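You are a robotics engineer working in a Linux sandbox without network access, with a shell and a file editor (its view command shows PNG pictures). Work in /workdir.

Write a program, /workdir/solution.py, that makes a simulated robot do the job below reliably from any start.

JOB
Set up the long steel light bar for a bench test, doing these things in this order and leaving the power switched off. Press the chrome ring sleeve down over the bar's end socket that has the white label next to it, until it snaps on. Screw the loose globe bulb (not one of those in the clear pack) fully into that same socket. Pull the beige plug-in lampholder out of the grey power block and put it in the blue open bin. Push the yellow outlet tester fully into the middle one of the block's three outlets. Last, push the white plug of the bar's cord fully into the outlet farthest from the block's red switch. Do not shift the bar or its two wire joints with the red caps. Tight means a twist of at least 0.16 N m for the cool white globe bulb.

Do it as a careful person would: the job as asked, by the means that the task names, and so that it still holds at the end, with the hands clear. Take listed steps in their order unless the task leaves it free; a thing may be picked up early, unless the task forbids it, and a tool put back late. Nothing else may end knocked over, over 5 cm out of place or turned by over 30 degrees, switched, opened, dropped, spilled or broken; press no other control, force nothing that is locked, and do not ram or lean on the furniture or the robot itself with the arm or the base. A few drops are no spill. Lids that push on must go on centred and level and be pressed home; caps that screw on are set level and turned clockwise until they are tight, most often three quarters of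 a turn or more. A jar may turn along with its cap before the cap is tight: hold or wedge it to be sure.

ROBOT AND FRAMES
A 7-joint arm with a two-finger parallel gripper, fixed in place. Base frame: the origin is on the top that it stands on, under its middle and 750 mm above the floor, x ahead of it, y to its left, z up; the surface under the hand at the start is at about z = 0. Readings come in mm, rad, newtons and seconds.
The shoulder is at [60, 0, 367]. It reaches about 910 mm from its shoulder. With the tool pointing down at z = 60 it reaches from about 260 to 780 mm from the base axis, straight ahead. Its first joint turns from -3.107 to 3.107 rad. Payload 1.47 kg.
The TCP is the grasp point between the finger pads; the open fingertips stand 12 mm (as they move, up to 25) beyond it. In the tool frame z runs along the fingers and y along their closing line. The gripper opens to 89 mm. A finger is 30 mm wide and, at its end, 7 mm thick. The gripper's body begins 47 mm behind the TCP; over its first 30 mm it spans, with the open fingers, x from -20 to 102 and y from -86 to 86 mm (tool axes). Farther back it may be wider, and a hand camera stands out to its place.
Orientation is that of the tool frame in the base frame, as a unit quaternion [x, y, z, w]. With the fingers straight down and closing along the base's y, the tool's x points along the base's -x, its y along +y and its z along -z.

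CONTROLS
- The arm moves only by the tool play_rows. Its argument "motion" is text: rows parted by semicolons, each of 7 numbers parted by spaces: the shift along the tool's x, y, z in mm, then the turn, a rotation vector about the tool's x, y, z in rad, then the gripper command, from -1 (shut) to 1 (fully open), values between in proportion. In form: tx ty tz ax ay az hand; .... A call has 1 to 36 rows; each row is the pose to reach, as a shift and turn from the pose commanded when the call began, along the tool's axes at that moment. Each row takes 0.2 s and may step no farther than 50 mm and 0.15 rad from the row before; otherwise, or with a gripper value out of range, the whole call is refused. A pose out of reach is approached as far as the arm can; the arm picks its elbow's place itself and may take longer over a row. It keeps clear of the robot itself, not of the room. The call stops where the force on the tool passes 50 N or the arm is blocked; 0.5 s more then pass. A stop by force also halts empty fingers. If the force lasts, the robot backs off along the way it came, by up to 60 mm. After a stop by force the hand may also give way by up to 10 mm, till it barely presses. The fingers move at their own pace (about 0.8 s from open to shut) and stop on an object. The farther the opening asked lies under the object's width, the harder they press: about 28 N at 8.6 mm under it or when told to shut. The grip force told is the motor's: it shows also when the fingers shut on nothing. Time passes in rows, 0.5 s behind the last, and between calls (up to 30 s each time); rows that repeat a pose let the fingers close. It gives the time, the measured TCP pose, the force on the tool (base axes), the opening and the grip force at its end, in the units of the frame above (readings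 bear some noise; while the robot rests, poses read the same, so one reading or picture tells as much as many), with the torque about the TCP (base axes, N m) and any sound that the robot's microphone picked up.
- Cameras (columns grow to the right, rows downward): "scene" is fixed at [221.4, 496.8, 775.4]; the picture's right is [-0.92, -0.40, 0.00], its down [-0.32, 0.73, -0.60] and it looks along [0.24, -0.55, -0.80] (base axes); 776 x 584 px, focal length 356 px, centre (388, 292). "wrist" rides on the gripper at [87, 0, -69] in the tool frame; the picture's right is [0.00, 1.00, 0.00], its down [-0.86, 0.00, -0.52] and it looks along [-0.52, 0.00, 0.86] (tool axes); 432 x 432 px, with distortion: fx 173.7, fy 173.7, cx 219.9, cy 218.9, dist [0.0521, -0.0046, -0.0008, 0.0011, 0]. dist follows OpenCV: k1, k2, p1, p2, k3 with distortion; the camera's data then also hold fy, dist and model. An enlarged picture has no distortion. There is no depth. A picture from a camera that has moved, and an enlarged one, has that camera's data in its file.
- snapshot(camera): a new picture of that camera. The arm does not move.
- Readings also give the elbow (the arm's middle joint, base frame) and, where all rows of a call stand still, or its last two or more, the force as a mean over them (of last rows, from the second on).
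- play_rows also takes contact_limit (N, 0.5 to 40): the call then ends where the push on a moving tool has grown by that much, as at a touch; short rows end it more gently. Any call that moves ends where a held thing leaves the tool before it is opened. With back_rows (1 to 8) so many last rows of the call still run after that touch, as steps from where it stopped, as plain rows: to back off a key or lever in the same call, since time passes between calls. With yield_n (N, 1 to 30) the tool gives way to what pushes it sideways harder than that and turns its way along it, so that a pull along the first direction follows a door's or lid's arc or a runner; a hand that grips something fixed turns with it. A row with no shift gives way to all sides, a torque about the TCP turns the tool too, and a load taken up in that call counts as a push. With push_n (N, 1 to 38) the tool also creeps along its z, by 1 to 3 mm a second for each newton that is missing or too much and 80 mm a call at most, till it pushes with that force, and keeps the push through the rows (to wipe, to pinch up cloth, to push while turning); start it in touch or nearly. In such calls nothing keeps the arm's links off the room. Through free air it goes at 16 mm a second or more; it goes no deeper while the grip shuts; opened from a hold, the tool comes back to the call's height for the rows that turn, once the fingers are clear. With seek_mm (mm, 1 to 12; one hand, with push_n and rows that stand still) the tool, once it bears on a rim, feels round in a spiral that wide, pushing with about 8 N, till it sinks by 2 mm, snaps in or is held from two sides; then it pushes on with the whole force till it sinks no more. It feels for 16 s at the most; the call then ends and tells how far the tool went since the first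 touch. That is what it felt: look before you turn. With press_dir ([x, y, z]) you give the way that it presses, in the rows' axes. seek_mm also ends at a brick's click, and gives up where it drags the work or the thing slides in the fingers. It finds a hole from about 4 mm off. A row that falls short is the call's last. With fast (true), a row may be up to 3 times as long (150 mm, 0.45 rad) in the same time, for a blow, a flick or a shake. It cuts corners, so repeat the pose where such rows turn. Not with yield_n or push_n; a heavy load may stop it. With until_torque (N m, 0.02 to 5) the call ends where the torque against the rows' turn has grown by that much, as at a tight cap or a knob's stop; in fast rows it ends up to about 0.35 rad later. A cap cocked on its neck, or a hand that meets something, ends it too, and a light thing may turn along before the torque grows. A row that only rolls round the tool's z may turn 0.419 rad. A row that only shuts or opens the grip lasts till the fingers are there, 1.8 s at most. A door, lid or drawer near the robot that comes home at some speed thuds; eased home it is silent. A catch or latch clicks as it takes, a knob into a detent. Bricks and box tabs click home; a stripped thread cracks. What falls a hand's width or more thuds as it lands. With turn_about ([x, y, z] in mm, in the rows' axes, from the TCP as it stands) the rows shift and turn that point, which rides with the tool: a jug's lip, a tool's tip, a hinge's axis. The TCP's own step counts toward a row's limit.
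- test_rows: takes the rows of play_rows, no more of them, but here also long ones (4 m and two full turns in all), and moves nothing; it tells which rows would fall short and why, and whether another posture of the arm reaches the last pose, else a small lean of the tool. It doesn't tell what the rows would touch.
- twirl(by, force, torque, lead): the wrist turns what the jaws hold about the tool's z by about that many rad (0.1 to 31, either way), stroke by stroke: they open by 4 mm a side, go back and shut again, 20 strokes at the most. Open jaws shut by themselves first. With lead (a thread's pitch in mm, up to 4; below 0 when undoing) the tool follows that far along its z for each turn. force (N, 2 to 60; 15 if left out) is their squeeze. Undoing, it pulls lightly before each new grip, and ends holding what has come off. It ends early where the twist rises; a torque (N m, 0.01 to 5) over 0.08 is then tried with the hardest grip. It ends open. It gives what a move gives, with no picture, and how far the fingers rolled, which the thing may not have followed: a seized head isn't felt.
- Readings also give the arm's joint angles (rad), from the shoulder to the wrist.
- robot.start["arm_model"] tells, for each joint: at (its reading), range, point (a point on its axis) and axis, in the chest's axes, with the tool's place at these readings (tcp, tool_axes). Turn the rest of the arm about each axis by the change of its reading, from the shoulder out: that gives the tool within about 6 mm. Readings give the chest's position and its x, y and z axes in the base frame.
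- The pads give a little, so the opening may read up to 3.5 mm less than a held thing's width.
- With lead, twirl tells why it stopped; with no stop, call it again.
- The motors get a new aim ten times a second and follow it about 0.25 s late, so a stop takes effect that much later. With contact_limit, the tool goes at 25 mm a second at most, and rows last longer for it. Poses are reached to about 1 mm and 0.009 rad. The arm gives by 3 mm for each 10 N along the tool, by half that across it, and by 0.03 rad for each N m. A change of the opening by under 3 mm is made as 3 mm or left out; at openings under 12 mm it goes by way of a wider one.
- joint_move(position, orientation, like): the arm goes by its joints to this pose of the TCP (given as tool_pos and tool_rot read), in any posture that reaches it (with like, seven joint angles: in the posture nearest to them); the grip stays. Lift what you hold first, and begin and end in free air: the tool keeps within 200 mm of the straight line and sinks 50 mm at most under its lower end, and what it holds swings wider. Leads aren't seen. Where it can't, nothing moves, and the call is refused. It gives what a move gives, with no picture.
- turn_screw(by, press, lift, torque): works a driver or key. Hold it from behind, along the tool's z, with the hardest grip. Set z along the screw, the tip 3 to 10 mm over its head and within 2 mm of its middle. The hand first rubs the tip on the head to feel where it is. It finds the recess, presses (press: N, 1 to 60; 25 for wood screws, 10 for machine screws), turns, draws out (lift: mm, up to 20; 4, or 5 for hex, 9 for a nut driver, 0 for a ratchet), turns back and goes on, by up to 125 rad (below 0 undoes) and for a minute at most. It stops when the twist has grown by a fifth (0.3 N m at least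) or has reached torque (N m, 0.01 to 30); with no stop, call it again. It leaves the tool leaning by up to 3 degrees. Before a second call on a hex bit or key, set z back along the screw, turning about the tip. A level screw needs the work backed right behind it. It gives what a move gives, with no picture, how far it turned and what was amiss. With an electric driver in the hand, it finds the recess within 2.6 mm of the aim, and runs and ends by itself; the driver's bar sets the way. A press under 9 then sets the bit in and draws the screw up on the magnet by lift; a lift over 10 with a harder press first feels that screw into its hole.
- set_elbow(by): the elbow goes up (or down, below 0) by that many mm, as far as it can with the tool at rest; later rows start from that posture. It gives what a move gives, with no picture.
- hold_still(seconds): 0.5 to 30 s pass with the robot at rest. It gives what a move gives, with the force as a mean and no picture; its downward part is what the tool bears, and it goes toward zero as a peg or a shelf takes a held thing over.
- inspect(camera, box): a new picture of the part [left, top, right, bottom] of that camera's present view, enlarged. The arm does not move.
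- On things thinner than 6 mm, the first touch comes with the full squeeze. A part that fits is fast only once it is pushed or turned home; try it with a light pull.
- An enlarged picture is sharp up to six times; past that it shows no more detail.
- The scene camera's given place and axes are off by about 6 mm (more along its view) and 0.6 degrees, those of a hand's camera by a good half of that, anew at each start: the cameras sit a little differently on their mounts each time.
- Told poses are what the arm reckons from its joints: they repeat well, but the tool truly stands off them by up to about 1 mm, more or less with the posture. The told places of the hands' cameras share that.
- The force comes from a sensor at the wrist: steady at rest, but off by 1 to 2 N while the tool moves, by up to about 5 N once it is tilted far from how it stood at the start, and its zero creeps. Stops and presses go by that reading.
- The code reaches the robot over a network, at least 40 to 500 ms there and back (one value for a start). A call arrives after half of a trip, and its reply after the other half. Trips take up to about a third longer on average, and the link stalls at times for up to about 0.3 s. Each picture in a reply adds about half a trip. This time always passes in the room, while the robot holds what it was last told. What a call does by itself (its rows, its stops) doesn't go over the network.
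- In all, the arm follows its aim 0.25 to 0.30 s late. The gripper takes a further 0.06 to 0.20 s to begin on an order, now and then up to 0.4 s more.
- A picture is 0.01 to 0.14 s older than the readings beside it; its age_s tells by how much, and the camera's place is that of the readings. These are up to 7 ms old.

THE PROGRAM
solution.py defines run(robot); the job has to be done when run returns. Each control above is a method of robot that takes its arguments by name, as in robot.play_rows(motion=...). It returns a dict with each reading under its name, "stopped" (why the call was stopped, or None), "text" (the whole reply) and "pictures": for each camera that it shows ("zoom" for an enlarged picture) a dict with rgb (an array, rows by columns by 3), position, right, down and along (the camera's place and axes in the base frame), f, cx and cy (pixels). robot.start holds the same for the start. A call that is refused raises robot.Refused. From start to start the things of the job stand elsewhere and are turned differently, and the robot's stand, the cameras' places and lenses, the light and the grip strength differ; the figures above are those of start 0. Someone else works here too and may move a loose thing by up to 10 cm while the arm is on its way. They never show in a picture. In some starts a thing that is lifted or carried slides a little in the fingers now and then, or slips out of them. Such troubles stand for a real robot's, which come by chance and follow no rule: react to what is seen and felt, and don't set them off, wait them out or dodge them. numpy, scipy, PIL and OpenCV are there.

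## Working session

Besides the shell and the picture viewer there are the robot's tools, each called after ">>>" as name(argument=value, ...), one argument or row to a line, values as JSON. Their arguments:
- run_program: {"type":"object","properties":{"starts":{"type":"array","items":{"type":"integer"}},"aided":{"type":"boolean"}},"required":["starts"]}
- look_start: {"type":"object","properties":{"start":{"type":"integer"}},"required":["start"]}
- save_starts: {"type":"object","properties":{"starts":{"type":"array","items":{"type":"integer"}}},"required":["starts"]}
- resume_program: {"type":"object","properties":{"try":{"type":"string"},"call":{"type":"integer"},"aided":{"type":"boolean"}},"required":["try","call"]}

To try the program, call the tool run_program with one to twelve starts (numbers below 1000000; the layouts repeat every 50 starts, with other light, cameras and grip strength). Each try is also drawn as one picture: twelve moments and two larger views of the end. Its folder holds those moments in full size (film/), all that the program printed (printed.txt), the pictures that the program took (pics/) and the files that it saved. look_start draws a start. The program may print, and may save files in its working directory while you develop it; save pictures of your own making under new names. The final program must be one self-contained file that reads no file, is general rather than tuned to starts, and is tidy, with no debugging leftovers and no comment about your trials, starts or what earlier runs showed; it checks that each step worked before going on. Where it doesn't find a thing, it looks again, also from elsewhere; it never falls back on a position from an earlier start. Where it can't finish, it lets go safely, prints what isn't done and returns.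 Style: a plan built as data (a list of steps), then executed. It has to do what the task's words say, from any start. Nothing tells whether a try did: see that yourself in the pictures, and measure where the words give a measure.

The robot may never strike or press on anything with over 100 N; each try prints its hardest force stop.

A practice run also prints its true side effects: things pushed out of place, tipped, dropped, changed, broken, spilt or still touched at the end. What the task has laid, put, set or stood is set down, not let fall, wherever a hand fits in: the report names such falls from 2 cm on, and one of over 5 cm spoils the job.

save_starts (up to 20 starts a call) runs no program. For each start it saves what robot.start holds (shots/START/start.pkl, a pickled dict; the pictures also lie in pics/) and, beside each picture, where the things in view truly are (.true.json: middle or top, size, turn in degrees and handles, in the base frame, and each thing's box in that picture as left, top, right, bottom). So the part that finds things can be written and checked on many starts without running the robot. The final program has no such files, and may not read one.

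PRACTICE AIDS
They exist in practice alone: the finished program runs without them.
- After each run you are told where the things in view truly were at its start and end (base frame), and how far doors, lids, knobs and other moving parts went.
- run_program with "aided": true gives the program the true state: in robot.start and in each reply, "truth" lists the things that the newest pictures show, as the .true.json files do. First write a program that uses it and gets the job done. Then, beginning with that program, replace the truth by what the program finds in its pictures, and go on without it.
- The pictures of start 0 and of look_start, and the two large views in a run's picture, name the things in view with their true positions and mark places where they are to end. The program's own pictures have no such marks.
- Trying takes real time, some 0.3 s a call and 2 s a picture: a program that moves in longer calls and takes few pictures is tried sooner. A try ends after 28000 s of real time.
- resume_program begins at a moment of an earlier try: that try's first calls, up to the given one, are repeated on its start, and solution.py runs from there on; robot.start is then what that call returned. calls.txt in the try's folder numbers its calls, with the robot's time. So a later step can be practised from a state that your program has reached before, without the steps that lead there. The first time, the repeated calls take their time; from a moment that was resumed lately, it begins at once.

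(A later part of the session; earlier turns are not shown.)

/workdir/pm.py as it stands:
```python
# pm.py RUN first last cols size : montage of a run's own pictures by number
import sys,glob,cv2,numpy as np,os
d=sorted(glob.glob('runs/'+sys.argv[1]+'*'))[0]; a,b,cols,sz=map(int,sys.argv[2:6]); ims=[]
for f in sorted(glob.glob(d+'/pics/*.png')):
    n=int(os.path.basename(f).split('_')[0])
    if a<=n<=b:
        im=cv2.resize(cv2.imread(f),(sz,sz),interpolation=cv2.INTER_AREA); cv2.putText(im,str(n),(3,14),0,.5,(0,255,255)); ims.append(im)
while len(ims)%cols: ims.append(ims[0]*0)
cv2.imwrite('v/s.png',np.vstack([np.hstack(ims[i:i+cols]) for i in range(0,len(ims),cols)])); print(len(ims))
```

>>> run_program(
  starts=[802,804,812,817,809,824,826,831,806,830],
)

```text
start 802: the program ran to its end; ended at 859 s after 531 calls; force stops 1, the hardest at 50 N; side effects: none; picture: runs/109_start802/film.png
truly, at the start (base frame, mm): fourth lampholder middle [279.0, 603.0, 17.0], turned to 0.0 degrees (shut -2.0, open 2.0); plug-in lampholder middle [240.0, 105.0, 53.0], turned -90.0 degrees; parts bin top [423.0, 158.0, 4.0], turned 178.0 degrees; outlet tester middle [329.0, 309.0, 14.0], turned -107.0 degrees; middle bench outlet middle [240.0, 155.0, 31.0], turned -90.0 degrees; extension cord plug middle [71.0, 720.0, 8.0], turned -91.0 degrees; left bench outlet middle [240.0, 205.0, 31.0], turned -90.0 degrees; test button middle [250.0, 66.0, 42.0], slid to -0.0 (shut 0.0, open 3.0); parts bin middle [423.0, 158.0, 38.0], turned 178.0 degrees; reset button middle [230.0, 66.0, 42.0], slid to -0.0 (shut 0.0, open 3.0); voltage pen middle [335.0, 150.0, 9.0], turned 99.0 degrees; battery cap middle [325.0, 223.0, 10.0], turned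 99.0 degrees; power block switch middle [240.0, 8.0, 44.0], turned to -12.0 degrees (shut -12.0, open 12.0); dimmer knob middle [240.0, -63.0, 47.0], turned to 135.0 degrees (shut -135.0, open 135.0); cross screwdriver middle [345.0, -75.0, 15.0], turned -84.0 degrees; parts dish middle [590.0, 195.0, 21.0], turned -90.0 degrees
truly, at the end (base frame, mm): plug-in lampholder middle [433.0, 203.0, 22.0], turned 44.0 degrees; parts bin top [423.0, 158.0, 4.0], turned 178.0 degrees; outlet tester middle [236.0, 155.0, 59.0], turned -90.0 degrees; middle bench outlet middle [240.0, 155.0, 31.0], turned -90.0 degrees; extension cord plug middle [240.0, 205.0, 49.0], turned -87.0 degrees; left bench outlet middle [240.0, 205.0, 31.0], turned -90.0 degrees; power block switch middle [240.0, 8.0, 44.0], turned to -12.0 degrees (shut -12.0, open 12.0); cross screwdriver middle [345.0, -75.0, 15.0], turned -84.0 degrees; test button middle [250.0, 66.0, 42.0], slid to -0.0 (shut 0.0, open 3.0); dimmer knob middle [240.0, -63.0, 47.0], turned to 135.0 degrees (shut -135.0, open 135.0); reset button middle [230.0, 66.0, 42.0], slid to -0.0 (shut 0.0, open 3.0); parts bin middle [423.0, 158.0, 38.0], turned 178.0 degrees; voltage pen middle [335.0, 150.0, 9.0], turned 99.0 degrees; cardboard bulb tray middle [605.0, -65.0, 14.0], turned -90.0 degrees; insulating tape middle [250.0, -172.0, 10.0], turned -90.0 degrees; battery cap middle [325.0, 223.0, 10.0], turned 99.0 degrees
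truly, parts that move: fourth lampholder turns from -2 (shut) to 2 (open) degrees: 0 at the start, -0.5 to 0 on the way, -0.5 at the end; test button slides from 0 (shut) to 3 (open) mm: -0 at the start, -0 to -0 on the way, -0 at the end; reset button slides from 0 (shut) to 3 (open) mm: -0 at the start, -0 to -0 on the way, -0 at the end; power block switch turns from -12 (shut) to 12 (open) degrees: -12 at the start, -12 to -12 on the way, -12 at the end; dimmer knob turns from -135 (shut) to 135 (open) degrees: 135 at the start, 135 to 135 on the way, 135 at the end; voltage pen button slides from 0 (shut) to 2 (open) mm: -0 at the start, -0 to -0 on the way, -0 at the end; third lampholder turns from -2 (shut) to 2 (open) degrees: 0 at the start, 0 to 0 on the way, 0 at the end
The job is done.

start 804: the program ran to its end; ended at 1036 s after 616 calls; force stops 0; side effects: none; picture: runs/109_start804/film.png
truly, at the start (base frame, mm): fourth lampholder middle [279.0, 603.0, 17.0], turned to 0.0 degrees (shut -2.0, open 2.0); plug-in lampholder middle [240.0, 105.0, 53.0], turned -90.0 degrees; parts bin top [461.0, -30.0, 4.0], turned -8.0 degrees; outlet tester middle [329.0, 309.0, 14.0], turned -107.0 degrees; middle bench outlet middle [240.0, 155.0, 31.0], turned -90.0 degrees; extension cord plug middle [71.0, 720.0, 8.0], turned -91.0 degrees; left bench outlet middle [240.0, 205.0, 31.0], turned -90.0 degrees; cool white globe bulb middle [440.0, 450.0, 50.0], turned -90.0 degrees; battery cap middle [325.0, 223.0, 10.0], turned 99.0 degrees; voltage pen middle [335.0, 150.0, 9.0], turned 99.0 degrees; mounting crossbar middle [375.0, 609.0, 1.0], turned -111.0 degrees
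truly, at the end (base frame, mm): plug-in lampholder middle [449.0, -21.0, 22.0], turned -111.0 degrees; parts bin top [461.0, -30.0, 4.0], turned -8.0 degrees; outlet tester middle [236.0, 155.0, 59.0], turned -90.0 degrees; middle bench outlet middle [240.0, 155.0, 31.0], turned -90.0 degrees; extension cord plug middle [240.0, 205.0, 49.0], turned -92.0 degrees; left bench outlet middle [240.0, 205.0, 31.0], turned -90.0 degrees; parts bin middle [461.0, -30.0, 38.0], turned -8.0 degrees; power block switch middle [240.0, 8.0, 44.0], turned to -12.0 degrees (shut -12.0, open 12.0); cross screwdriver middle [345.0, -75.0, 15.0], turned -84.0 degrees; dimmer knob middle [240.0, -63.0, 47.0], turned to 135.0 degrees (shut -135.0, open 135.0); test button middle [250.0, 66.0, 42.0], slid to -0.0 (shut 0.0, open 3.0); reset button middle [230.0, 66.0, 42.0], slid to -0.0 (shut 0.0, open 3.0); voltage pen middle [335.0, 150.0, 9.0], turned 99.0 degrees; cardboard bulb tray middle [605.0, -65.0, 14.0], turned -90.0 degrees; insulating tape middle [250.0, -172.0, 10.0], turned -90.0 degrees; battery cap middle [325.0, 223.0, 10.0], turned 99.0 degrees
truly, parts that move: fourth lampholder turns from -2 (shut) to 2 (open) degrees: 0 at the start, 0 to 0.6 on the way, 0.4 at the end; third lampholder turns from -2 (shut) to 2 (open) degrees: 0 at the start, 0 to 0 on the way, 0 at the end; power block switch turns from -12 (shut) to 12 (open) degrees: -12 at the start, -12 to -12 on the way, -12 at the end; dimmer knob turns from -135 (shut) to 135 (open) degrees: 135 at the start, 135 to 135 on the way, 135 at the end; test button slides from 0 (shut) to 3 (open) mm: -0 at the start, -0 to -0 on the way, -0 at the end; reset button slides from 0 (shut) to 3 (open) mm: -0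 at the start, -0 to -0 on the way, -0 at the end; voltage pen button slides from 0 (shut) to 2 (open) mm: -0 at the start, -0 to -0 on the way, -0 at the end
Looking again: the tester is no longer where it was.
The job is done.

start 812: the program ran to its end; ended at 837 s after 526 calls; force stops 1, the hardest at 50 N; side effects: none; picture: runs/109_start812/film.png
truly, at the start (base frame, mm): fourth lampholder middle [279.0, 603.0, 17.0], turned to 0.0 degrees (shut -2.0, open 2.0); plug-in lampholder middle [240.0, 105.0, 53.0], turned -90.0 degrees; parts bin top [439.0, 210.0, 4.0], turned -179.0 degrees; outlet tester middle [329.0, 309.0, 14.0], turned -107.0 degrees; middle bench outlet middle [240.0, 155.0, 31.0], turned -90.0 degrees; extension cord plug middle [71.0, 720.0, 8.0], turned -91.0 degrees; left bench outlet middle [240.0, 205.0, 31.0], turned -90.0 degrees; voltage pen button middle [338.0, 136.0, 20.0], slid to -0.0 (shut 0.0, open 2.0); test button middle [250.0, 66.0, 42.0], slid to -0.0 (shut 0.0, open 3.0); voltage pen middle [335.0, 150.0, 9.0], turned 99.0 degrees; parts bin middle [439.0, 210.0, 38.0], turned -179.0 degrees; reset button middle [230.0, 66.0, 42.0], slid to -0.0 (shut 0.0, open 3.0); power block switch middle [240.0, 8.0, 44.0], turned to -12.0 degrees (shut -12.0, open 12.0); battery cap middle [325.0, 223.0, 10.0], turned 99.0 degrees; dimmer knob middle [240.0, -63.0, 47.0], turned to 135.0 degrees (shut -135.0, open 135.0); cross screwdriver middle [345.0, -75.0, 15.0], turned -84.0 degrees
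truly, at the end (base frame, mm): plug-in lampholder middle [426.0, 207.0, 22.0], turned -112.0 degrees; parts bin top [439.0, 210.0, 4.0], turned -178.0 degrees; outlet tester middle [237.0, 155.0, 59.0], turned -90.0 degrees; middle bench outlet middle [240.0, 155.0, 31.0], turned -90.0 degrees; extension cord plug middle [239.0, 205.0, 49.0], turned -90.0 degrees; left bench outlet middle [240.0, 205.0, 31.0], turned -90.0 degrees; power block switch middle [240.0, 8.0, 44.0], turned to -12.0 degrees (shut -12.0, open 12.0); cross screwdriver middle [345.0, -75.0, 15.0], turned -84.0 degrees; dimmer knob middle [240.0, -63.0, 47.0], turned to 135.0 degrees (shut -135.0, open 135.0); test button middle [250.0, 66.0, 42.0], slid to -0.0 (shut 0.0, open 3.0); reset button middle [230.0, 66.0, 42.0], slid to -0.0 (shut 0.0, open 3.0); voltage pen middle [335.0, 150.0, 9.0], turned 99.0 degrees; parts bin middle [439.0, 210.0, 38.0], turned -178.0 degrees; cardboard bulb tray middle [605.0, -65.0, 14.0], turned -90.0 degrees; glass cleaner trigger middle [564.0, -324.0, 275.0], turned to -0.0 degrees (shut 0.0, open 20.0); insulating tape middle [250.0, -172.0, 10.0], turned -90.0 degrees
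truly, parts that move: fourth lampholder turns from -2 (shut) to 2 (open) degrees: 0 at the start, 0 to 0.8 on the way, 0.6 at the end; voltage pen button slides from 0 (shut) to 2 (open) mm: -0 at the start, -0 to -0 on the way, -0 at the end; test button slides from 0 (shut) to 3 (open) mm: -0 at the start, -0 to -0 on the way, -0 at the end; reset button slides from 0 (shut) to 3 (open) mm: -0 at the start, -0 to -0 on the way, -0 at the end; power block switch turns from -12 (shut) to 12 (open) degrees: -12 at the start, -12 to -12 on the way, -12 at the end; dimmer knob turns from -135 (shut) to 135 (open) degrees: 135 at the start, 135 to 135 on the way, 135 at the end; glass cleaner trigger turns from 0 (shut) to 20 (open) degrees: -0 at the start, -0 to -0 on the way, -0 at the end; third lampholder turns from -2 (shut) to 2 (open) degrees: 0 at the start, 0 to 0 on the way, -0 at the end
The job is done.

start 817: the program ran to its end; ended at 872 s after 565 calls; force stops 0; side effects: none; picture: runs/109_start817/film.png
truly, at the start (base frame, mm): fourth lampholder middle [279.0, 603.0, 17.0], turned to 0.0 degrees (shut -2.0, open 2.0); plug-in lampholder middle [240.0, 105.0, 53.0], turned -90.0 degrees; parts bin top [480.0, -33.0, 4.0], turned -180.0 degrees; outlet tester middle [328.0, 309.0, 14.0], turned -107.0 degrees; middle bench outlet middle [240.0, 155.0, 31.0], turned -90.0 degrees; extension cord plug middle [71.0, 720.0, 8.0], turned -91.0 degrees; left bench outlet middle [240.0, 205.0, 31.0], turned -90.0 degrees; cool white globe bulb middle [440.0, 450.0, 50.0], turned -90.0 degrees; battery cap middle [325.0, 223.0, 10.0], turned 99.0 degrees; voltage pen middle [335.0, 150.0, 9.0], turned 99.0 degrees; mounting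 crossbar middle [375.0, 609.0, 1.0], turned -111.0 degrees
truly, at the end (base frame, mm): plug-in lampholder middle [466.0, -32.0, 22.0], turned -120.0 degrees; parts bin top [480.0, -33.0, 4.0], turned -180.0 degrees; outlet tester middle [236.0, 155.0, 59.0], turned -90.0 degrees; middle bench outlet middle [240.0, 155.0, 31.0], turned -90.0 degrees; extension cord plug middle [241.0, 205.0, 49.0], turned -90.0 degrees; left bench outlet middle [240.0, 205.0, 31.0], turned -90.0 degrees; parts bin middle [480.0, -33.0, 38.0], turned -180.0 degrees; power block switch middle [240.0, 8.0, 44.0], turned to -12.0 degrees (shut -12.0, open 12.0); cross screwdriver middle [345.0, -75.0, 15.0], turned -84.0 degrees; dimmer knob middle [240.0, -63.0, 47.0], turned to 135.0 degrees (shut -135.0, open 135.0); test button middle [250.0, 66.0, 42.0], slid to -0.0 (shut 0.0, open 3.0); reset button middle [230.0, 66.0, 42.0], slid to -0.0 (shut 0.0, open 3.0); voltage pen middle [335.0, 150.0, 9.0], turned 99.0 degrees; cardboard bulb tray middle [605.0, -65.0, 14.0], turned -90.0 degrees; insulating tape middle [250.0, -172.0, 10.0], turned -90.0 degrees; battery cap middle [325.0, 223.0, 10.0], turned 99.0 degrees
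truly, parts that move: fourth lampholder turns from -2 (shut) to 2 (open) degrees: 0 at the start, 0 to 0.3 on the way, 0.1 at the end; reset button slides from 0 (shut) to 3 (open) mm: -0 at the start, -0 to -0 on the way, -0 at the end; power block switch turns from -12 (shut) to 12 (open) degrees: -12 at the start, -12 to -12 on the way, -12 at the end; dimmer knob turns from -135 (shut) to 135 (open) degrees: 135 at the start, 135 to 135 on the way, 135 at the end; test button slides from 0 (shut) to 3 (open) mm: -0 at the start, -0 to -0 on the way, -0 at the end; glass cleaner trigger turns from 0 (shut) to 20 (open) degrees: -0 at the start, -0 to -0 on the way, -0 at the end; voltage pen button slides from 0 (shut) to 2 (open) mm: -0 at the start, -0 to -0 on the way, -0 at the end; third lampholder turns from -2 (shut) to 2 (open) degrees: 0 at the start, 0 to 0 on the way, -0 at the end
The job is done.

start 809: the program ran to its end; ended at 1185 s after 649 calls; force stops 0; side effects: none; picture: runs/109_start809/film.png
truly, at the start (base frame, mm): fourth lampholder middle [229.0, 253.0, 17.0], turned to 0.0 degrees (shut -2.0, open 2.0); plug-in lampholder middle [190.0, -245.0, 53.0], turned -90.0 degrees; parts bin top [410.0, -342.0, 4.0], turned -166.0 degrees; outlet tester middle [278.0, -41.0, 14.0], turned -107.0 degrees; middle bench outlet middle [190.0, -195.0, 31.0], turned -90.0 degrees; extension cord plug middle [21.0, 370.0, 8.0], turned -91.0 degrees; left bench outlet middle [190.0, -145.0, 31.0], turned -90.0 degrees; parts bin middle [410.0, -342.0, 38.0], turned -166.0 degrees; voltage pen button middle [288.0, -214.0, 20.0], slid to -0.0 (shut 0.0, open 2.0); test button middle [200.0, -284.0, 42.0], slid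 to -0.0 (shut 0.0, open 3.0); voltage pen middle [285.0, -200.0, 9.0], turned 99.0 degrees; cross screwdriver middle [295.0, -425.0, 15.0], turned -84.0 degrees; power block switch middle [190.0, -342.0, 44.0], turned to -12.0 degrees (shut -12.0, open 12.0); parts dish middle [540.0, -155.0, 21.0], turned -90.0 degrees; cardboard bulb tray middle [555.0, -415.0, 14.0], turned -90.0 degrees; dimmer knob middle [190.0, -413.0, 47.0], turned to 135.0 degrees (shut -135.0, open 135.0)
truly, at the end (base frame, mm): fourth lampholder middle [229.0, 253.0, 17.0], turned to -0.2 degrees (shut -2.0, open 2.0); plug-in lampholder middle [411.0, -344.0, 33.0], turned -14.0 degrees; parts bin top [410.0, -342.0, 4.0], turned -166.0 degrees; outlet tester middle [186.0, -195.0, 59.0], turned -90.0 degrees; middle bench outlet middle [190.0, -195.0, 31.0], turned -90.0 degrees; extension cord plug middle [190.0, -145.0, 49.0], turned -95.0 degrees; left bench outlet middle [190.0, -145.0, 31.0], turned -90.0 degrees; battery cap middle [275.0, -127.0, 10.0], turned 99.0 degrees; parts dish middle [540.0, -155.0, 21.0], turned -90.0 degrees; voltage pen middle [285.0, -200.0, 9.0], turned 99.0 degrees; cool white globe bulb middle [229.0, 253.0, 66.0], turned -80.0 degrees; mounting crossbar middle [325.0, 259.0, 1.0], turned -111.0 degrees; chrome socket sleeve middle [229.0, 253.0, 33.0], turned -84.0 degrees; test button middle [200.0, -284.0, 42.0], slid to -0.0 (shut 0.0, open 3.0); reset button middle [180.0, -284.0, 42.0], slid to -0.0 (shut 0.0, open 3.0); parts bin middle [410.0, -342.0, 38.0], turned -166.0 degrees
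truly, parts that move: fourth lampholder turns from -2 (shut) to 2 (open) degrees: 0 at the start, -0.2 to 0 on the way, -0.2 at the end; voltage pen button slides from 0 (shut) to 2 (open) mm: -0 at the start, -0 to -0 on the way, -0 at the end; test button slides from 0 (shut) to 3 (open) mm: -0 at the start, -0 to -0 on the way, -0 at the end; power block switch turns from -12 (shut) to 12 (open) degrees: -12 at the start, -12 to -12 on the way, -12 at the end; dimmer knob turns from -135 (shut) to 135 (open) degrees: 135 at the start, 135 to 135 on the way, 135 at the end; reset button slides from 0 (shut) to 3 (open) mm: -0 at the start, -0 to -0 on the way, -0 at the end; third lampholder turns from -2 (shut) to 2 (open) degrees: 0 at the start, 0 to 0 on the way, 0 at the end; second lampholder turns from -2 (shut) to 2 (open) degrees: -0 at the start, -0 to -0 on the way, -0 at the end
While trying to push the tester into the middle outlet: the tester slipped out of the fingers.
While trying to leave the red caps where they were: a red cap is seen 26 mm from its place.
While trying to leave the red caps where they were: a red cap is seen 26 mm from its place.
Not done: leave the red caps where they were

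start 824: the program ran to its end; ended at 951 s after 568 calls; force stops 0; side effects: none; picture: runs/109_start824/film.png
truly, at the start (base frame, mm): fourth lampholder middle [229.0, 253.0, 17.0], turned to 0.0 degrees (shut -2.0, open 2.0); plug-in lampholder middle [190.0, -245.0, 53.0], turned -90.0 degrees; parts bin top [402.0, -373.0, 4.0], turned 177.0 degrees; outlet tester middle [278.0, -41.0, 14.0], turned -107.0 degrees; middle bench outlet middle [190.0, -195.0, 31.0], turned -90.0 degrees; extension cord plug middle [21.0, 370.0, 8.0], turned -91.0 degrees; left bench outlet middle [190.0, -145.0, 31.0], turned -90.0 degrees; cool white globe bulb middle [390.0, 100.0, 50.0], turned -90.0 degrees; packed mirror middle [573.0, 407.0, 280.0], turned -90.0 degrees; mounting crossbar middle [325.0, 259.0, 1.0], turned -111.0 degrees; chrome socket sleeve middle [397.0, 327.0, 11.0], turned -90.0 degrees; battery cap middle [275.0, -127.0, 10.0], turned 99.0 degrees; parts dish middle [540.0, -155.0, 21.0], turned -90.0 degrees
truly, at the end (base frame, mm): fourth lampholder middle [230.0, 256.0, 17.0], turned to -0.2 degrees (shut -2.0, open 2.0); plug-in lampholder middle [404.0, -375.0, 33.0], turned -33.0 degrees; parts bin top [402.0, -373.0, 4.0], turned 177.0 degrees; outlet tester middle [186.0, -195.0, 59.0], turned -90.0 degrees; middle bench outlet middle [190.0, -195.0, 31.0], turned -90.0 degrees; extension cord plug middle [190.0, -145.0, 49.0], turned -90.0 degrees; left bench outlet middle [190.0, -145.0, 31.0], turned -90.0 degrees; battery cap middle [275.0, -127.0, 10.0], turned 99.0 degrees; parts dish middle [540.0, -155.0, 21.0], turned -90.0 degrees; voltage pen middle [285.0, -200.0, 9.0], turned 99.0 degrees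; cool white globe bulb middle [230.0, 256.0, 66.0], turned -81.0 degrees; mounting crossbar middle [325.0, 259.0, 1.0], turned -111.0 degrees; chrome socket sleeve middle [230.0, 256.0, 33.0], turned -90.0 degrees; test button middle [200.0, -284.0, 42.0], slid to -0.0 (shut 0.0, open 3.0); reset button middle [180.0, -284.0, 42.0], slid to -0.0 (shut 0.0, open 3.0)
truly, parts that move: fourth lampholder turns from -2 (shut) to 2 (open) degrees: 0 at the start, -0.2 to 0 on the way, -0.2 at the end; voltage pen button slides from 0 (shut) to 2 (open) mm: -0 at the start, -0 to -0 on the way, -0 at the end; third lampholder turns from -2 (shut) to 2 (open) degrees: 0 at the start, 0 to 0 on the way, 0 at the end; desk lamp shade turns from 0 (shut) to 30 (open) degrees: -0 at the start, -0 to -0 on the way, -0 at the end; power block switch turns from -12 (shut) to 12 (open) degrees: -12 at the start, -12 to -12 on the way, -12 at the end; dimmer knob turns from -135 (shut) to 135 (open) degrees: 135 at the start, 135 to 135 on the way, 135 at the end; test button slides from 0 (shut) to 3 (open) mm: -0 at the start, -0 to -0 on the way, -0 at the end; reset button slides from 0 (shut) to 3 (open) mm: -0 at the start, -0 to -0 on the way, -0 at the end
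Looking again: the tester is no longer where it was.
The job is done.

start 826: the program ran to its end; ended at 808 s after 513 calls; force stops 1, the hardest at 50 N; side effects: none; picture: runs/109_start826/film.png
truly, at the start (base frame, mm): fourth lampholder middle [229.0, 203.0, 17.0], turned to 0.0 degrees (shut -2.0, open 2.0); plug-in lampholder middle [190.0, -295.0, 53.0], turned -90.0 degrees; parts bin top [433.0, -462.0, 4.0], turned -175.0 degrees; outlet tester middle [278.0, -91.0, 14.0], turned -107.0 degrees; middle bench outlet middle [190.0, -245.0, 31.0], turned -90.0 degrees; extension cord plug middle [21.0, 320.0, 8.0], turned -91.0 degrees; left bench outlet middle [190.0, -195.0, 31.0], turned -90.0 degrees; test button middle [200.0, -334.0, 42.0], slid to -0.0 (shut 0.0, open 3.0); reset button middle [180.0, -334.0, 42.0], slid to -0.0 (shut 0.0, open 3.0); voltage pen middle [285.0, -250.0, 9.0], turned 99.0 degrees; power block switch middle [190.0, -392.0, 44.0], turned to -12.0 degrees (shut -12.0, open 12.0); battery cap middle [274.0, -177.0, 10.0], turned 99.0 degrees; dimmer knob middle [190.0, -463.0, 47.0], turned to 135.0 degrees (shut -135.0, open 135.0); cross screwdriver middle [295.0, -475.0, 15.0], turned -84.0 degrees; parts bin middle [433.0, -462.0, 38.0], turned -175.0 degrees; parts dish middle [540.0, -205.0, 21.0], turned -90.0 degrees
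truly, at the end (base frame, mm): plug-in lampholder middle [433.0, -466.0, 33.0], turned -26.0 degrees; parts bin top [433.0, -462.0, 4.0], turned -175.0 degrees; outlet tester middle [186.0, -245.0, 59.0], turned -90.0 degrees; middle bench outlet middle [190.0, -245.0, 31.0], turned -90.0 degrees; extension cord plug middle [189.0, -195.0, 49.0], turned -92.0 degrees; left bench outlet middle [190.0, -195.0, 31.0], turned -90.0 degrees; cool white globe bulb middle [229.0, 205.0, 66.0], turned -79.0 degrees; battery cap middle [274.0, -177.0, 10.0], turned 99.0 degrees; mounting crossbar middle [325.0, 209.0, 1.0], turned -111.0 degrees; chrome socket sleeve middle [229.0, 205.0, 33.0], turned -91.0 degrees; parts dish middle [540.0, -205.0, 21.0], turned -90.0 degrees; insulation offcut middle [552.0, -215.0, 16.0], turned 108.0 degrees; voltage pen middle [285.0, -250.0, 9.0], turned 99.0 degrees; packed mirror middle [573.0, 357.0, 280.0], turned -90.0 degrees
truly, parts that move: fourth lampholder turns from -2 (shut) to 2 (open) degrees: 0 at the start, -0.1 to 0 on the way, -0.1 at the end; test button slides from 0 (shut) to 3 (open) mm: -0 at the start, -0 to -0 on the way, -0 at the end; reset button slides from 0 (shut) to 3 (open) mm: -0 at the start, -0 to -0 on the way, -0 at the end; power block switch turns from -12 (shut) to 12 (open) degrees: -12 at the start, -12 to -12 on the way, -12 at the end; dimmer knob turns from -135 (shut) to 135 (open) degrees: 135 at the start, 135 to 135 on the way, 135 at the end; third lampholder turns from -2 (shut) to 2 (open) degrees: 0 at the start, 0 to 0 on the way, 0 at the end; desk lamp shade turns from 0 (shut) to 30 (open) degrees: -0 at the start, -0 to -0 on the way, -0 at the end; glass cleaner trigger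 turns from 0 (shut) to 20 (open) degrees: -0 at the start, -0 to -0 on the way, -0 at the end
The job is done.

start 831: the program ran to its end; ended at 1109 s after 672 calls; force stops 1, the hardest at 50 N; side effects: none; picture: runs/109_start831/film.png
truly, at the start (base frame, mm): fourth lampholder middle [279.0, 153.0, 17.0], turned to 0.0 degrees (shut -2.0, open 2.0); plug-in lampholder middle [240.0, -345.0, 53.0], turned -90.0 degrees; parts bin top [464.0, -450.0, 4.0], turned 178.0 degrees; outlet tester middle [328.0, -141.0, 14.0], turned -107.0 degrees; middle bench outlet middle [240.0, -295.0, 31.0], turned -90.0 degrees; extension cord plug middle [71.0, 270.0, 8.0], turned -91.0 degrees; left bench outlet middle [240.0, -245.0, 31.0], turned -90.0 degrees; battery cap middle [324.0, -227.0, 10.0], turned 99.0 degrees; voltage pen button middle [338.0, -314.0, 20.0], slid to -0.0 (shut 0.0, open 2.0); voltage pen middle [335.0, -300.0, 9.0], turned 99.0 degrees; cool white globe bulb middle [440.0, 0.0, 50.0], turned -90.0 degrees; parts dish middle [590.0, -255.0, 21.0], turned -90.0 degrees; test button middle [250.0, -384.0, 42.0], slid to -0.0 (shut 0.0, open 3.0); reset button middle [230.0, -384.0, 42.0], slid to -0.0 (shut 0.0, open 3.0); parts bin middle [464.0, -450.0, 38.0], turned 178.0 degrees; power block switch middle [240.0, -442.0, 44.0], turned to -12.0 degrees (shut -12.0, open 12.0)
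truly, at the end (base frame, mm): plug-in lampholder middle [464.0, -452.0, 33.0], turned -32.0 degrees; parts bin top [464.0, -450.0, 4.0], turned 178.0 degrees; outlet tester middle [236.0, -295.0, 59.0], turned -90.0 degrees; middle bench outlet middle [240.0, -295.0, 31.0], turned -90.0 degrees; extension cord plug middle [240.0, -245.0, 49.0], turned -92.0 degrees; left bench outlet middle [240.0, -245.0, 31.0], turned -90.0 degrees; cool white globe bulb middle [279.0, 155.0, 66.0], turned -96.0 degrees; chrome socket sleeve middle [279.0, 155.0, 33.0], turned -90.0 degrees; mounting crossbar middle [375.0, 159.0, 1.0], turned -111.0 degrees; battery cap middle [324.0, -227.0, 10.0], turned 99.0 degrees; packed mirror middle [623.0, 307.0, 280.0], turned -90.0 degrees; extension cord middle [177.0, 160.0, 15.0]; insulation offcut middle [580.0, -240.0, 16.0], turned 108.0 degrees; voltage pen middle [335.0, -300.0, 9.0], turned 99.0 degrees; insulation offcut middle [606.0, -238.0, 16.0], turned 108.0 degrees; insulation offcut middle [572.0, -270.0, 16.0], turned 108.0 degrees
truly, parts that move: fourth lampholder turns from -2 (shut) to 2 (open) degrees: 0 at the start, -0.1 to 0 on the way, -0.1 at the end; voltage pen button slides from 0 (shut) to 2 (open) mm: -0 at the start, -0 to -0 on the way, -0 at the end; test button slides from 0 (shut) to 3 (open) mm: -0 at the start, -0 to -0 on the way, -0 at the end; reset button slides from 0 (shut) to 3 (open) mm: -0 at the start, -0 to -0 on the way, -0 at the end; power block switch turns from -12 (shut) to 12 (open) degrees: -12 at the start, -12 to -12 on the way, -12 at the end; dimmer knob turns from -135 (shut) to 135 (open) degrees: 135 at the start, 135 to 135 on the way, 135 at the end; third lampholder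 turns from -2 (shut) to 2 (open) degrees: 0 at the start, 0 to 0 on the way, -0 at the end; desk lamp shade turns from 0 (shut) to 30 (open) degrees: -0 at the start, -0 to -0 on the way, -0 at the end
Looking again: the tester is no longer where it was.
The job is done.

start 806: the program ran to its end; ended at 1196 s after 602 calls; force stops 0; side effects: none; picture: runs/109_start806/film.png
truly, at the start (base frame, mm): fourth lampholder middle [279.0, 253.0, 17.0], turned to 0.0 degrees (shut -2.0, open 2.0); plug-in lampholder middle [240.0, -245.0, 53.0], turned -90.0 degrees; parts bin top [471.0, -337.0, 4.0], turned 179.0 degrees; outlet tester middle [328.0, -41.0, 14.0], turned -107.0 degrees; middle bench outlet middle [240.0, -195.0, 31.0], turned -90.0 degrees; extension cord plug middle [71.0, 370.0, 8.0], turned -91.0 degrees; left bench outlet middle [240.0, -145.0, 31.0], turned -90.0 degrees; cool white globe bulb middle [440.0, 100.0, 50.0], turned -90.0 degrees; packed mirror middle [623.0, 407.0, 280.0], turned -90.0 degrees; mounting crossbar middle [375.0, 259.0, 1.0], turned -111.0 degrees; chrome socket sleeve middle [448.0, 327.0, 11.0], turned -90.0 degrees; battery cap middle [325.0, -127.0, 10.0], turned 99.0 degrees
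truly, at the end (base frame, mm): fourth lampholder middle [281.0, 255.0, 17.0], turned to -0.2 degrees (shut -2.0, open 2.0); plug-in lampholder middle [472.0, -339.0, 33.0], turned -31.0 degrees; parts bin top [471.0, -337.0, 4.0], turned 179.0 degrees; outlet tester middle [236.0, -195.0, 59.0], turned -90.0 degrees; middle bench outlet middle [240.0, -195.0, 31.0], turned -90.0 degrees; extension cord plug middle [240.0, -145.0, 49.0], turned -89.0 degrees; left bench outlet middle [240.0, -145.0, 31.0], turned -90.0 degrees; battery cap middle [325.0, -127.0, 10.0], turned 99.0 degrees; voltage pen middle [335.0, -200.0, 9.0], turned 99.0 degrees; cool white globe bulb middle [281.0, 255.0, 66.0], turned -85.0 degrees; insulation offcut middle [580.0, -140.0, 16.0], turned 108.0 degrees; insulation offcut middle [606.0, -138.0, 16.0], turned 108.0 degrees; parts dish middle [590.0, -155.0, 21.0], turned -90.0 degrees; chrome socket sleeve middle [281.0, 255.0, 33.0], turned -90.0 degrees; insulation offcut middle [602.0, -165.0, 16.0], turned 108.0 degrees; mounting crossbar middle [375.0, 259.0, 1.0], turned -111.0 degrees
truly, parts that move: fourth lampholder turns from -2 (shut) to 2 (open) degrees: 0 at the start, -0.2 to 0 on the way, -0.2 at the end; third lampholder turns from -2 (shut) to 2 (open) degrees: 0 at the start, 0 to 0 on the way, 0 at the end; test button slides from 0 (shut) to 3 (open) mm: -0 at the start, -0 to -0 on the way, -0 at the end; power block switch turns from -12 (shut) to 12 (open) degrees: -12 at the start, -12 to -12 on the way, -12 at the end; dimmer knob turns from -135 (shut) to 135 (open) degrees: 135 at the start, 135 to 135 on the way, 135 at the end; reset button slides from 0 (shut) to 3 (open) mm: -0 at the start, -0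 to -0 on the way, -0 at the end; glass cleaner trigger turns from 0 (shut) to 20 (open) degrees: -0 at the start, -0 to -0 on the way, -0 at the end; voltage pen button slides from 0 (shut) to 2 (open) mm: -0 at the start, -0 to -0 on the way, -0 at the end
Looking again: the fingers did not shut on the tester.
While trying to push the tester into the middle outlet: the tester slipped out of the fingers.
The job is done.

start 830: the program ran to its end; ended at 845 s after 522 calls; force stops 0; side effects: none; picture: runs/109_start830/film.png
truly, at the start (base frame, mm): fourth lampholder middle [279.0, 253.0, 17.0], turned to 0.0 degrees (shut -2.0, open 2.0); plug-in lampholder middle [240.0, -245.0, 53.0], turned -90.0 degrees; parts bin top [448.0, -169.0, 4.0], turned -179.0 degrees; outlet tester middle [328.0, -41.0, 14.0], turned -107.0 degrees; middle bench outlet middle [240.0, -195.0, 31.0], turned -90.0 degrees; extension cord plug middle [71.0, 370.0, 8.0], turned -91.0 degrees; left bench outlet middle [240.0, -145.0, 31.0], turned -90.0 degrees; test button middle [250.0, -284.0, 42.0], slid to -0.0 (shut 0.0, open 3.0); reset button middle [230.0, -284.0, 42.0], slid to -0.0 (shut 0.0, open 3.0); power block switch middle [240.0, -342.0, 44.0], turned to -12.0 degrees (shut -12.0, open 12.0); voltage pen middle [335.0, -200.0, 9.0], turned 99.0 degrees; parts bin middle [448.0, -169.0, 38.0], turned -179.0 degrees; dimmer knob middle [240.0, -413.0, 47.0], turned to 135.0 degrees (shut -135.0, open 135.0); cross screwdriver middle [345.0, -425.0, 15.0], turned -84.0 degrees; battery cap middle [325.0, -127.0, 10.0], turned 99.0 degrees; parts dish middle [590.0, -155.0, 21.0], turned -90.0 degrees
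truly, at the end (base frame, mm): fourth lampholder middle [279.0, 252.0, 17.0], turned to -0.2 degrees (shut -2.0, open 2.0); plug-in lampholder middle [449.0, -172.0, 33.0], turned -30.0 degrees; parts bin top [448.0, -169.0, 4.0], turned -179.0 degrees; outlet tester middle [236.0, -195.0, 59.0], turned -90.0 degrees; middle bench outlet middle [240.0, -195.0, 31.0], turned -90.0 degrees; extension cord plug middle [240.0, -145.0, 49.0], turned -91.0 degrees; left bench outlet middle [240.0, -145.0, 31.0], turned -90.0 degrees; battery cap middle [325.0, -127.0, 10.0], turned 99.0 degrees; parts bin middle [448.0, -169.0, 38.0], turned -179.0 degrees; voltage pen middle [335.0, -200.0, 9.0], turned 99.0 degrees; cool white globe bulb middle [279.0, 252.0, 66.0], turned -84.0 degrees; parts dish middle [590.0, -155.0, 21.0], turned -90.0 degrees; insulation offcut middle [606.0, -138.0, 16.0], turned 108.0 degrees; chrome socket sleeve middle [279.0, 252.0, 33.0], turned -90.0 degrees; insulation offcut middle [602.0, -165.0, 16.0], turned 108.0 degrees; mounting crossbar middle [375.0, 259.0, 1.0], turned -111.0 degrees
truly, parts that move: fourth lampholder turns from -2 (shut) to 2 (open) degrees: 0 at the start, -0.2 to 0 on the way, -0.2 at the end; test button slides from 0 (shut) to 3 (open) mm: -0 at the start, -0 to -0 on the way, -0 at the end; reset button slides from 0 (shut) to 3 (open) mm: -0 at the start, -0 to -0 on the way, -0 at the end; power block switch turns from -12 (shut) to 12 (open) degrees: -12 at the start, -12 to -12 on the way, -12 at the end; dimmer knob turns from -135 (shut) to 135 (open) degrees: 135 at the start, 135 to 135 on the way, 135 at the end; third lampholder turns from -2 (shut) to 2 (open) degrees: 0 at the start, 0 to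 0 on the way, 0 at the end; voltage pen button slides from 0 (shut) to 2 (open) mm: -0 at the start, -0 to -0 on the way, -0 at the end; second lampholder turns from -2 (shut) to 2 (open) degrees: -0 at the start, -0 to -0 on the way, -0 at the end
Looking again: the tester is no longer where it was.
The job is done.
```

```bash
cd /workdir && cp -r src src_v8 && cp solution.py solution_v8.py && python t70.py 109; python t71.py 109_start809
```

```text
109_start802 5 cap shifts [7. 5.]
109_start804 7 cap shifts [7. 2.]
109_start806 5 cap shifts [7. 3.]
109_start809 4 cap shifts [15. 26.]
109_start812 3 cap shifts [ 8. 14.]
109_start817 5 cap shifts [7. 5.]
109_start824 3 cap shifts [ 2. 13.]
109_start826 3 cap shifts [9. 5.]
109_start830 3 cap shifts [7. 6.]
109_start831 7 cap shifts [5. 4.]
109_start809 472:274+273/48 697:567/37 699:564/37 702:567/37
```

View /workdir/v/s.png

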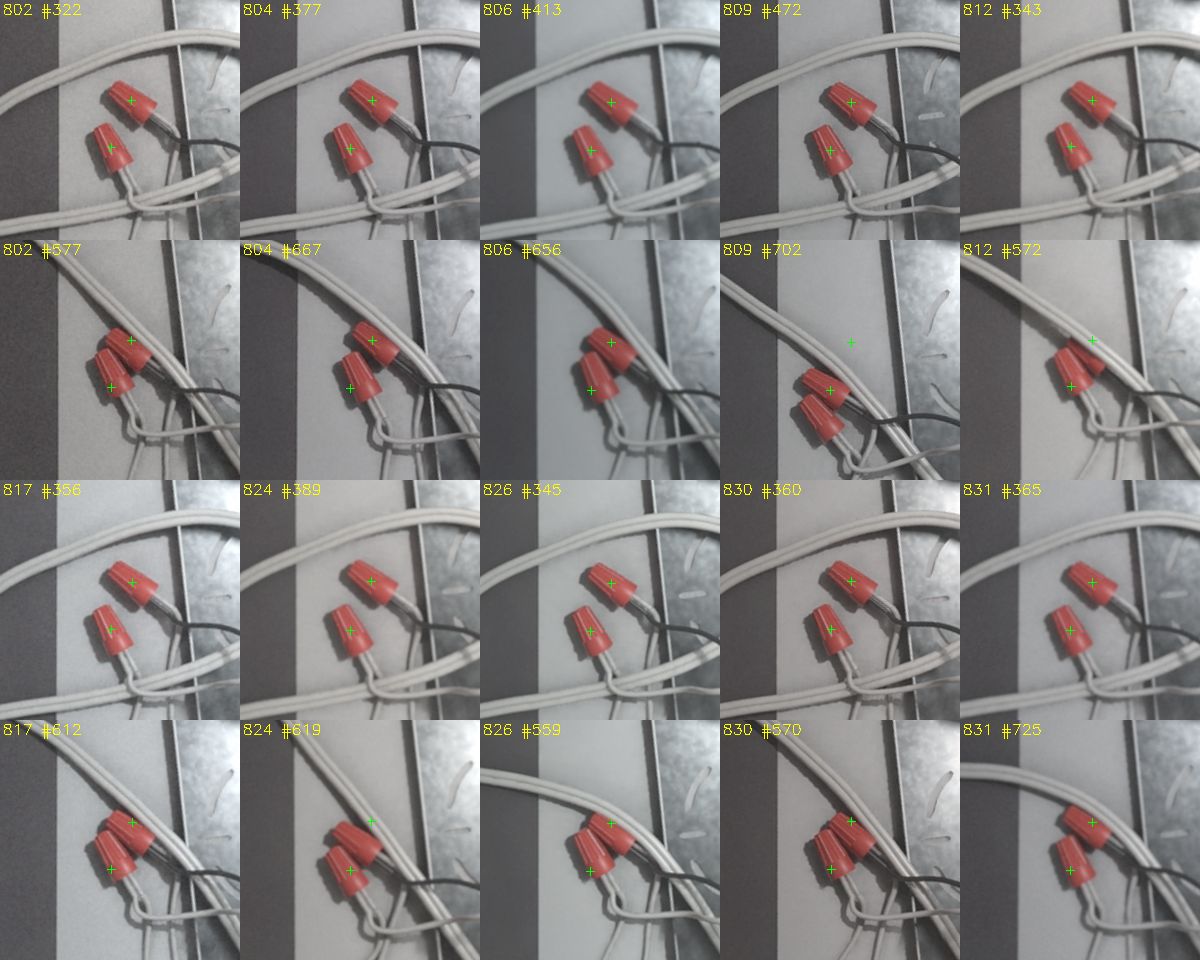

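```bash
cd /workdir && python pm.py 109_start809 470 700 6 216; sed -n 296,402p src/6_job.py
```

```text
30
        self.let_go()

    def pull_lampholder(self):
        arm, place = self.arm, self.places[LAMPHOLDER.name]
        self.pick(LAMPHOLDER, LAMPHOLDER_HOLDS)
        arm.listen()
        arm.line(arm.pose.raised(40), stride=20)
        if not arm.heard("pop"):
            self.let_go()
            self.note(LAMPHOLDER, place)
            raise Trouble("the lampholder did not come out")
        self.lift(40)

    # The tester and the plug

    def plug_in(self, insert):
        seat = self.block @ insert.seat
        if not self.stands_in(insert.thing, seat):
            if not self.load:
                self.make_ready(insert)
            self.carry([(0, seat.raised(insert.prongs - 6))], skip=["block", TESTER.name],
                       lead=self.block.R @ insert.lead)
            self.start_in_outlet(insert)
        self.press_home(insert)

    def make_ready(self, insert):
        """Takes and lays down a thing till it can be lifted in the hold from which it goes in."""
        thing = insert.thing
        for _ in range(9):
            rest = rest_of(thing, self.find(thing, self.floor([150, 250, 0])))
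            try:
                goal = self.take_up(insert, rest)
            except Moved as trouble:
                print(f"Looking again: {trouble}.")
                continue
            self.lift(PLUG_LIFT if thing is PLUG else HOVER)
            if goal is None:
                return
            self.lay(goal, insert.turns[goal][0])
        raise Trouble(f"the {thing.name} could not be taken in the right hold")

    def take_up(self, insert, rest):
        """Takes a thing in the most useful hold that is within reach; gives the rest to lay it in next."""
        thing, (holds, goal, moving) = insert.thing, insert.turns[rest]
        choices = [(holds, goal, []), (moving, rest, [])]
        if thing is TESTER:
            choices += [(tight_holds(self.places[thing.name], axis), rest, ["pen"]) for axis in (1, 2, 0)]
        for holds, goal, skip in choices:
            if holds:
                with suppress(OutOfReach):
                    self.pick(thing, holds, skip=skip)
                    return goal
        raise OutOfReach(f"the {thing.name} is out of the fingers' reach")

    def start_in_outlet(self, insert):
        """Puts the held thing's prongs into an outlet, far enough for it to stand there."""
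        arm, seat = self.arm, self.block @ insert.seat
        self.line_up(seat, insert.prongs + 6)
        arm.listen()
        for shift in OUTLET_TRIES:
            aim = seat.moved(self.block.R[:, :2] @ shift)
            self.slide_over(aim)
            height = self.touch_down(aim, force=3, beyond=0)
            if height > insert.prongs - 4:
                touched = arm.pose.p[2]
                arm.play(np.zeros((3, 6)), push_n=10, seek_mm=4, press_dir=(-UP @ arm.pose.R).tolist())
                height += arm.pose.p[2] - touched
            if height <= insert.prongs - 4:
                arm.press(13)
                arm.add_load(-0.9)
                if self.is_caught():
                    return self.let_go()
            arm.line(self.tool_for(aim).raised(insert.prongs + 6), stride=6)
            self.check_hold()
            self.follow_slide()
        raise BadHold(f"the {self.load.name} did not find the slots")

    def is_caught(self):
        """Whether the held thing's prongs are in the slots, which then hold it from both sides."""
        places = []
        for shift in 2.5, -5, 2.5:
            self.arm.nudge(shift * self.block.R[:, 1])
            places.append(self.arm.pose.p)
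        return norm(places[1] - places[0]) < 2

    def press_home(self, insert):
        """Presses with the fingertips on the back of a thing that stands in an outlet till it snaps in."""
        arm, seat = self.arm, self.block @ insert.seat
        if not arm.heard("snap"):
            back = seat([-insert.back, 0, 0])
            clearance = self.places[insert.thing.name].p[2] - seat.p[2] + 4
            options = []
            for azimuth, tilt in grid(range(0, 360, 90), (0, 8, -8, 16, -16, 24, -24)):
                tool = Pose(back, pointing_down(self.block.yaw + azimuth, tilt)).backed(tip_length(0))
                if insert.opening == 0:
                    tool = tool.moved(15 * np.sign(tool.R[2, 0]) * tool.R[:, 0] * (tilt != 0))
                if insert.opening == 0 or azimuth % 180:
                    play = tool.moved(-15 * level(azimuth_of(tool.p)))
                    options.append((abs(tilt) / 16, [[tool.raised(70), tool, play]], tool))
            arm.grip(insert.opening)
            tool = arm.approach(options, insert.opening, [insert.thing.name])
            arm.settle(tool.raised(70))
            arm.line(tool.raised(clearance), stride=10, touch=4)
            arm.grip(0)
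            if arm.line(tool.raised(-3), stride=2, touch=3):
                for effort in partial(arm.press, 37), arm.wiggle, partial(arm.add_load, 0.6):
                    effort()
```

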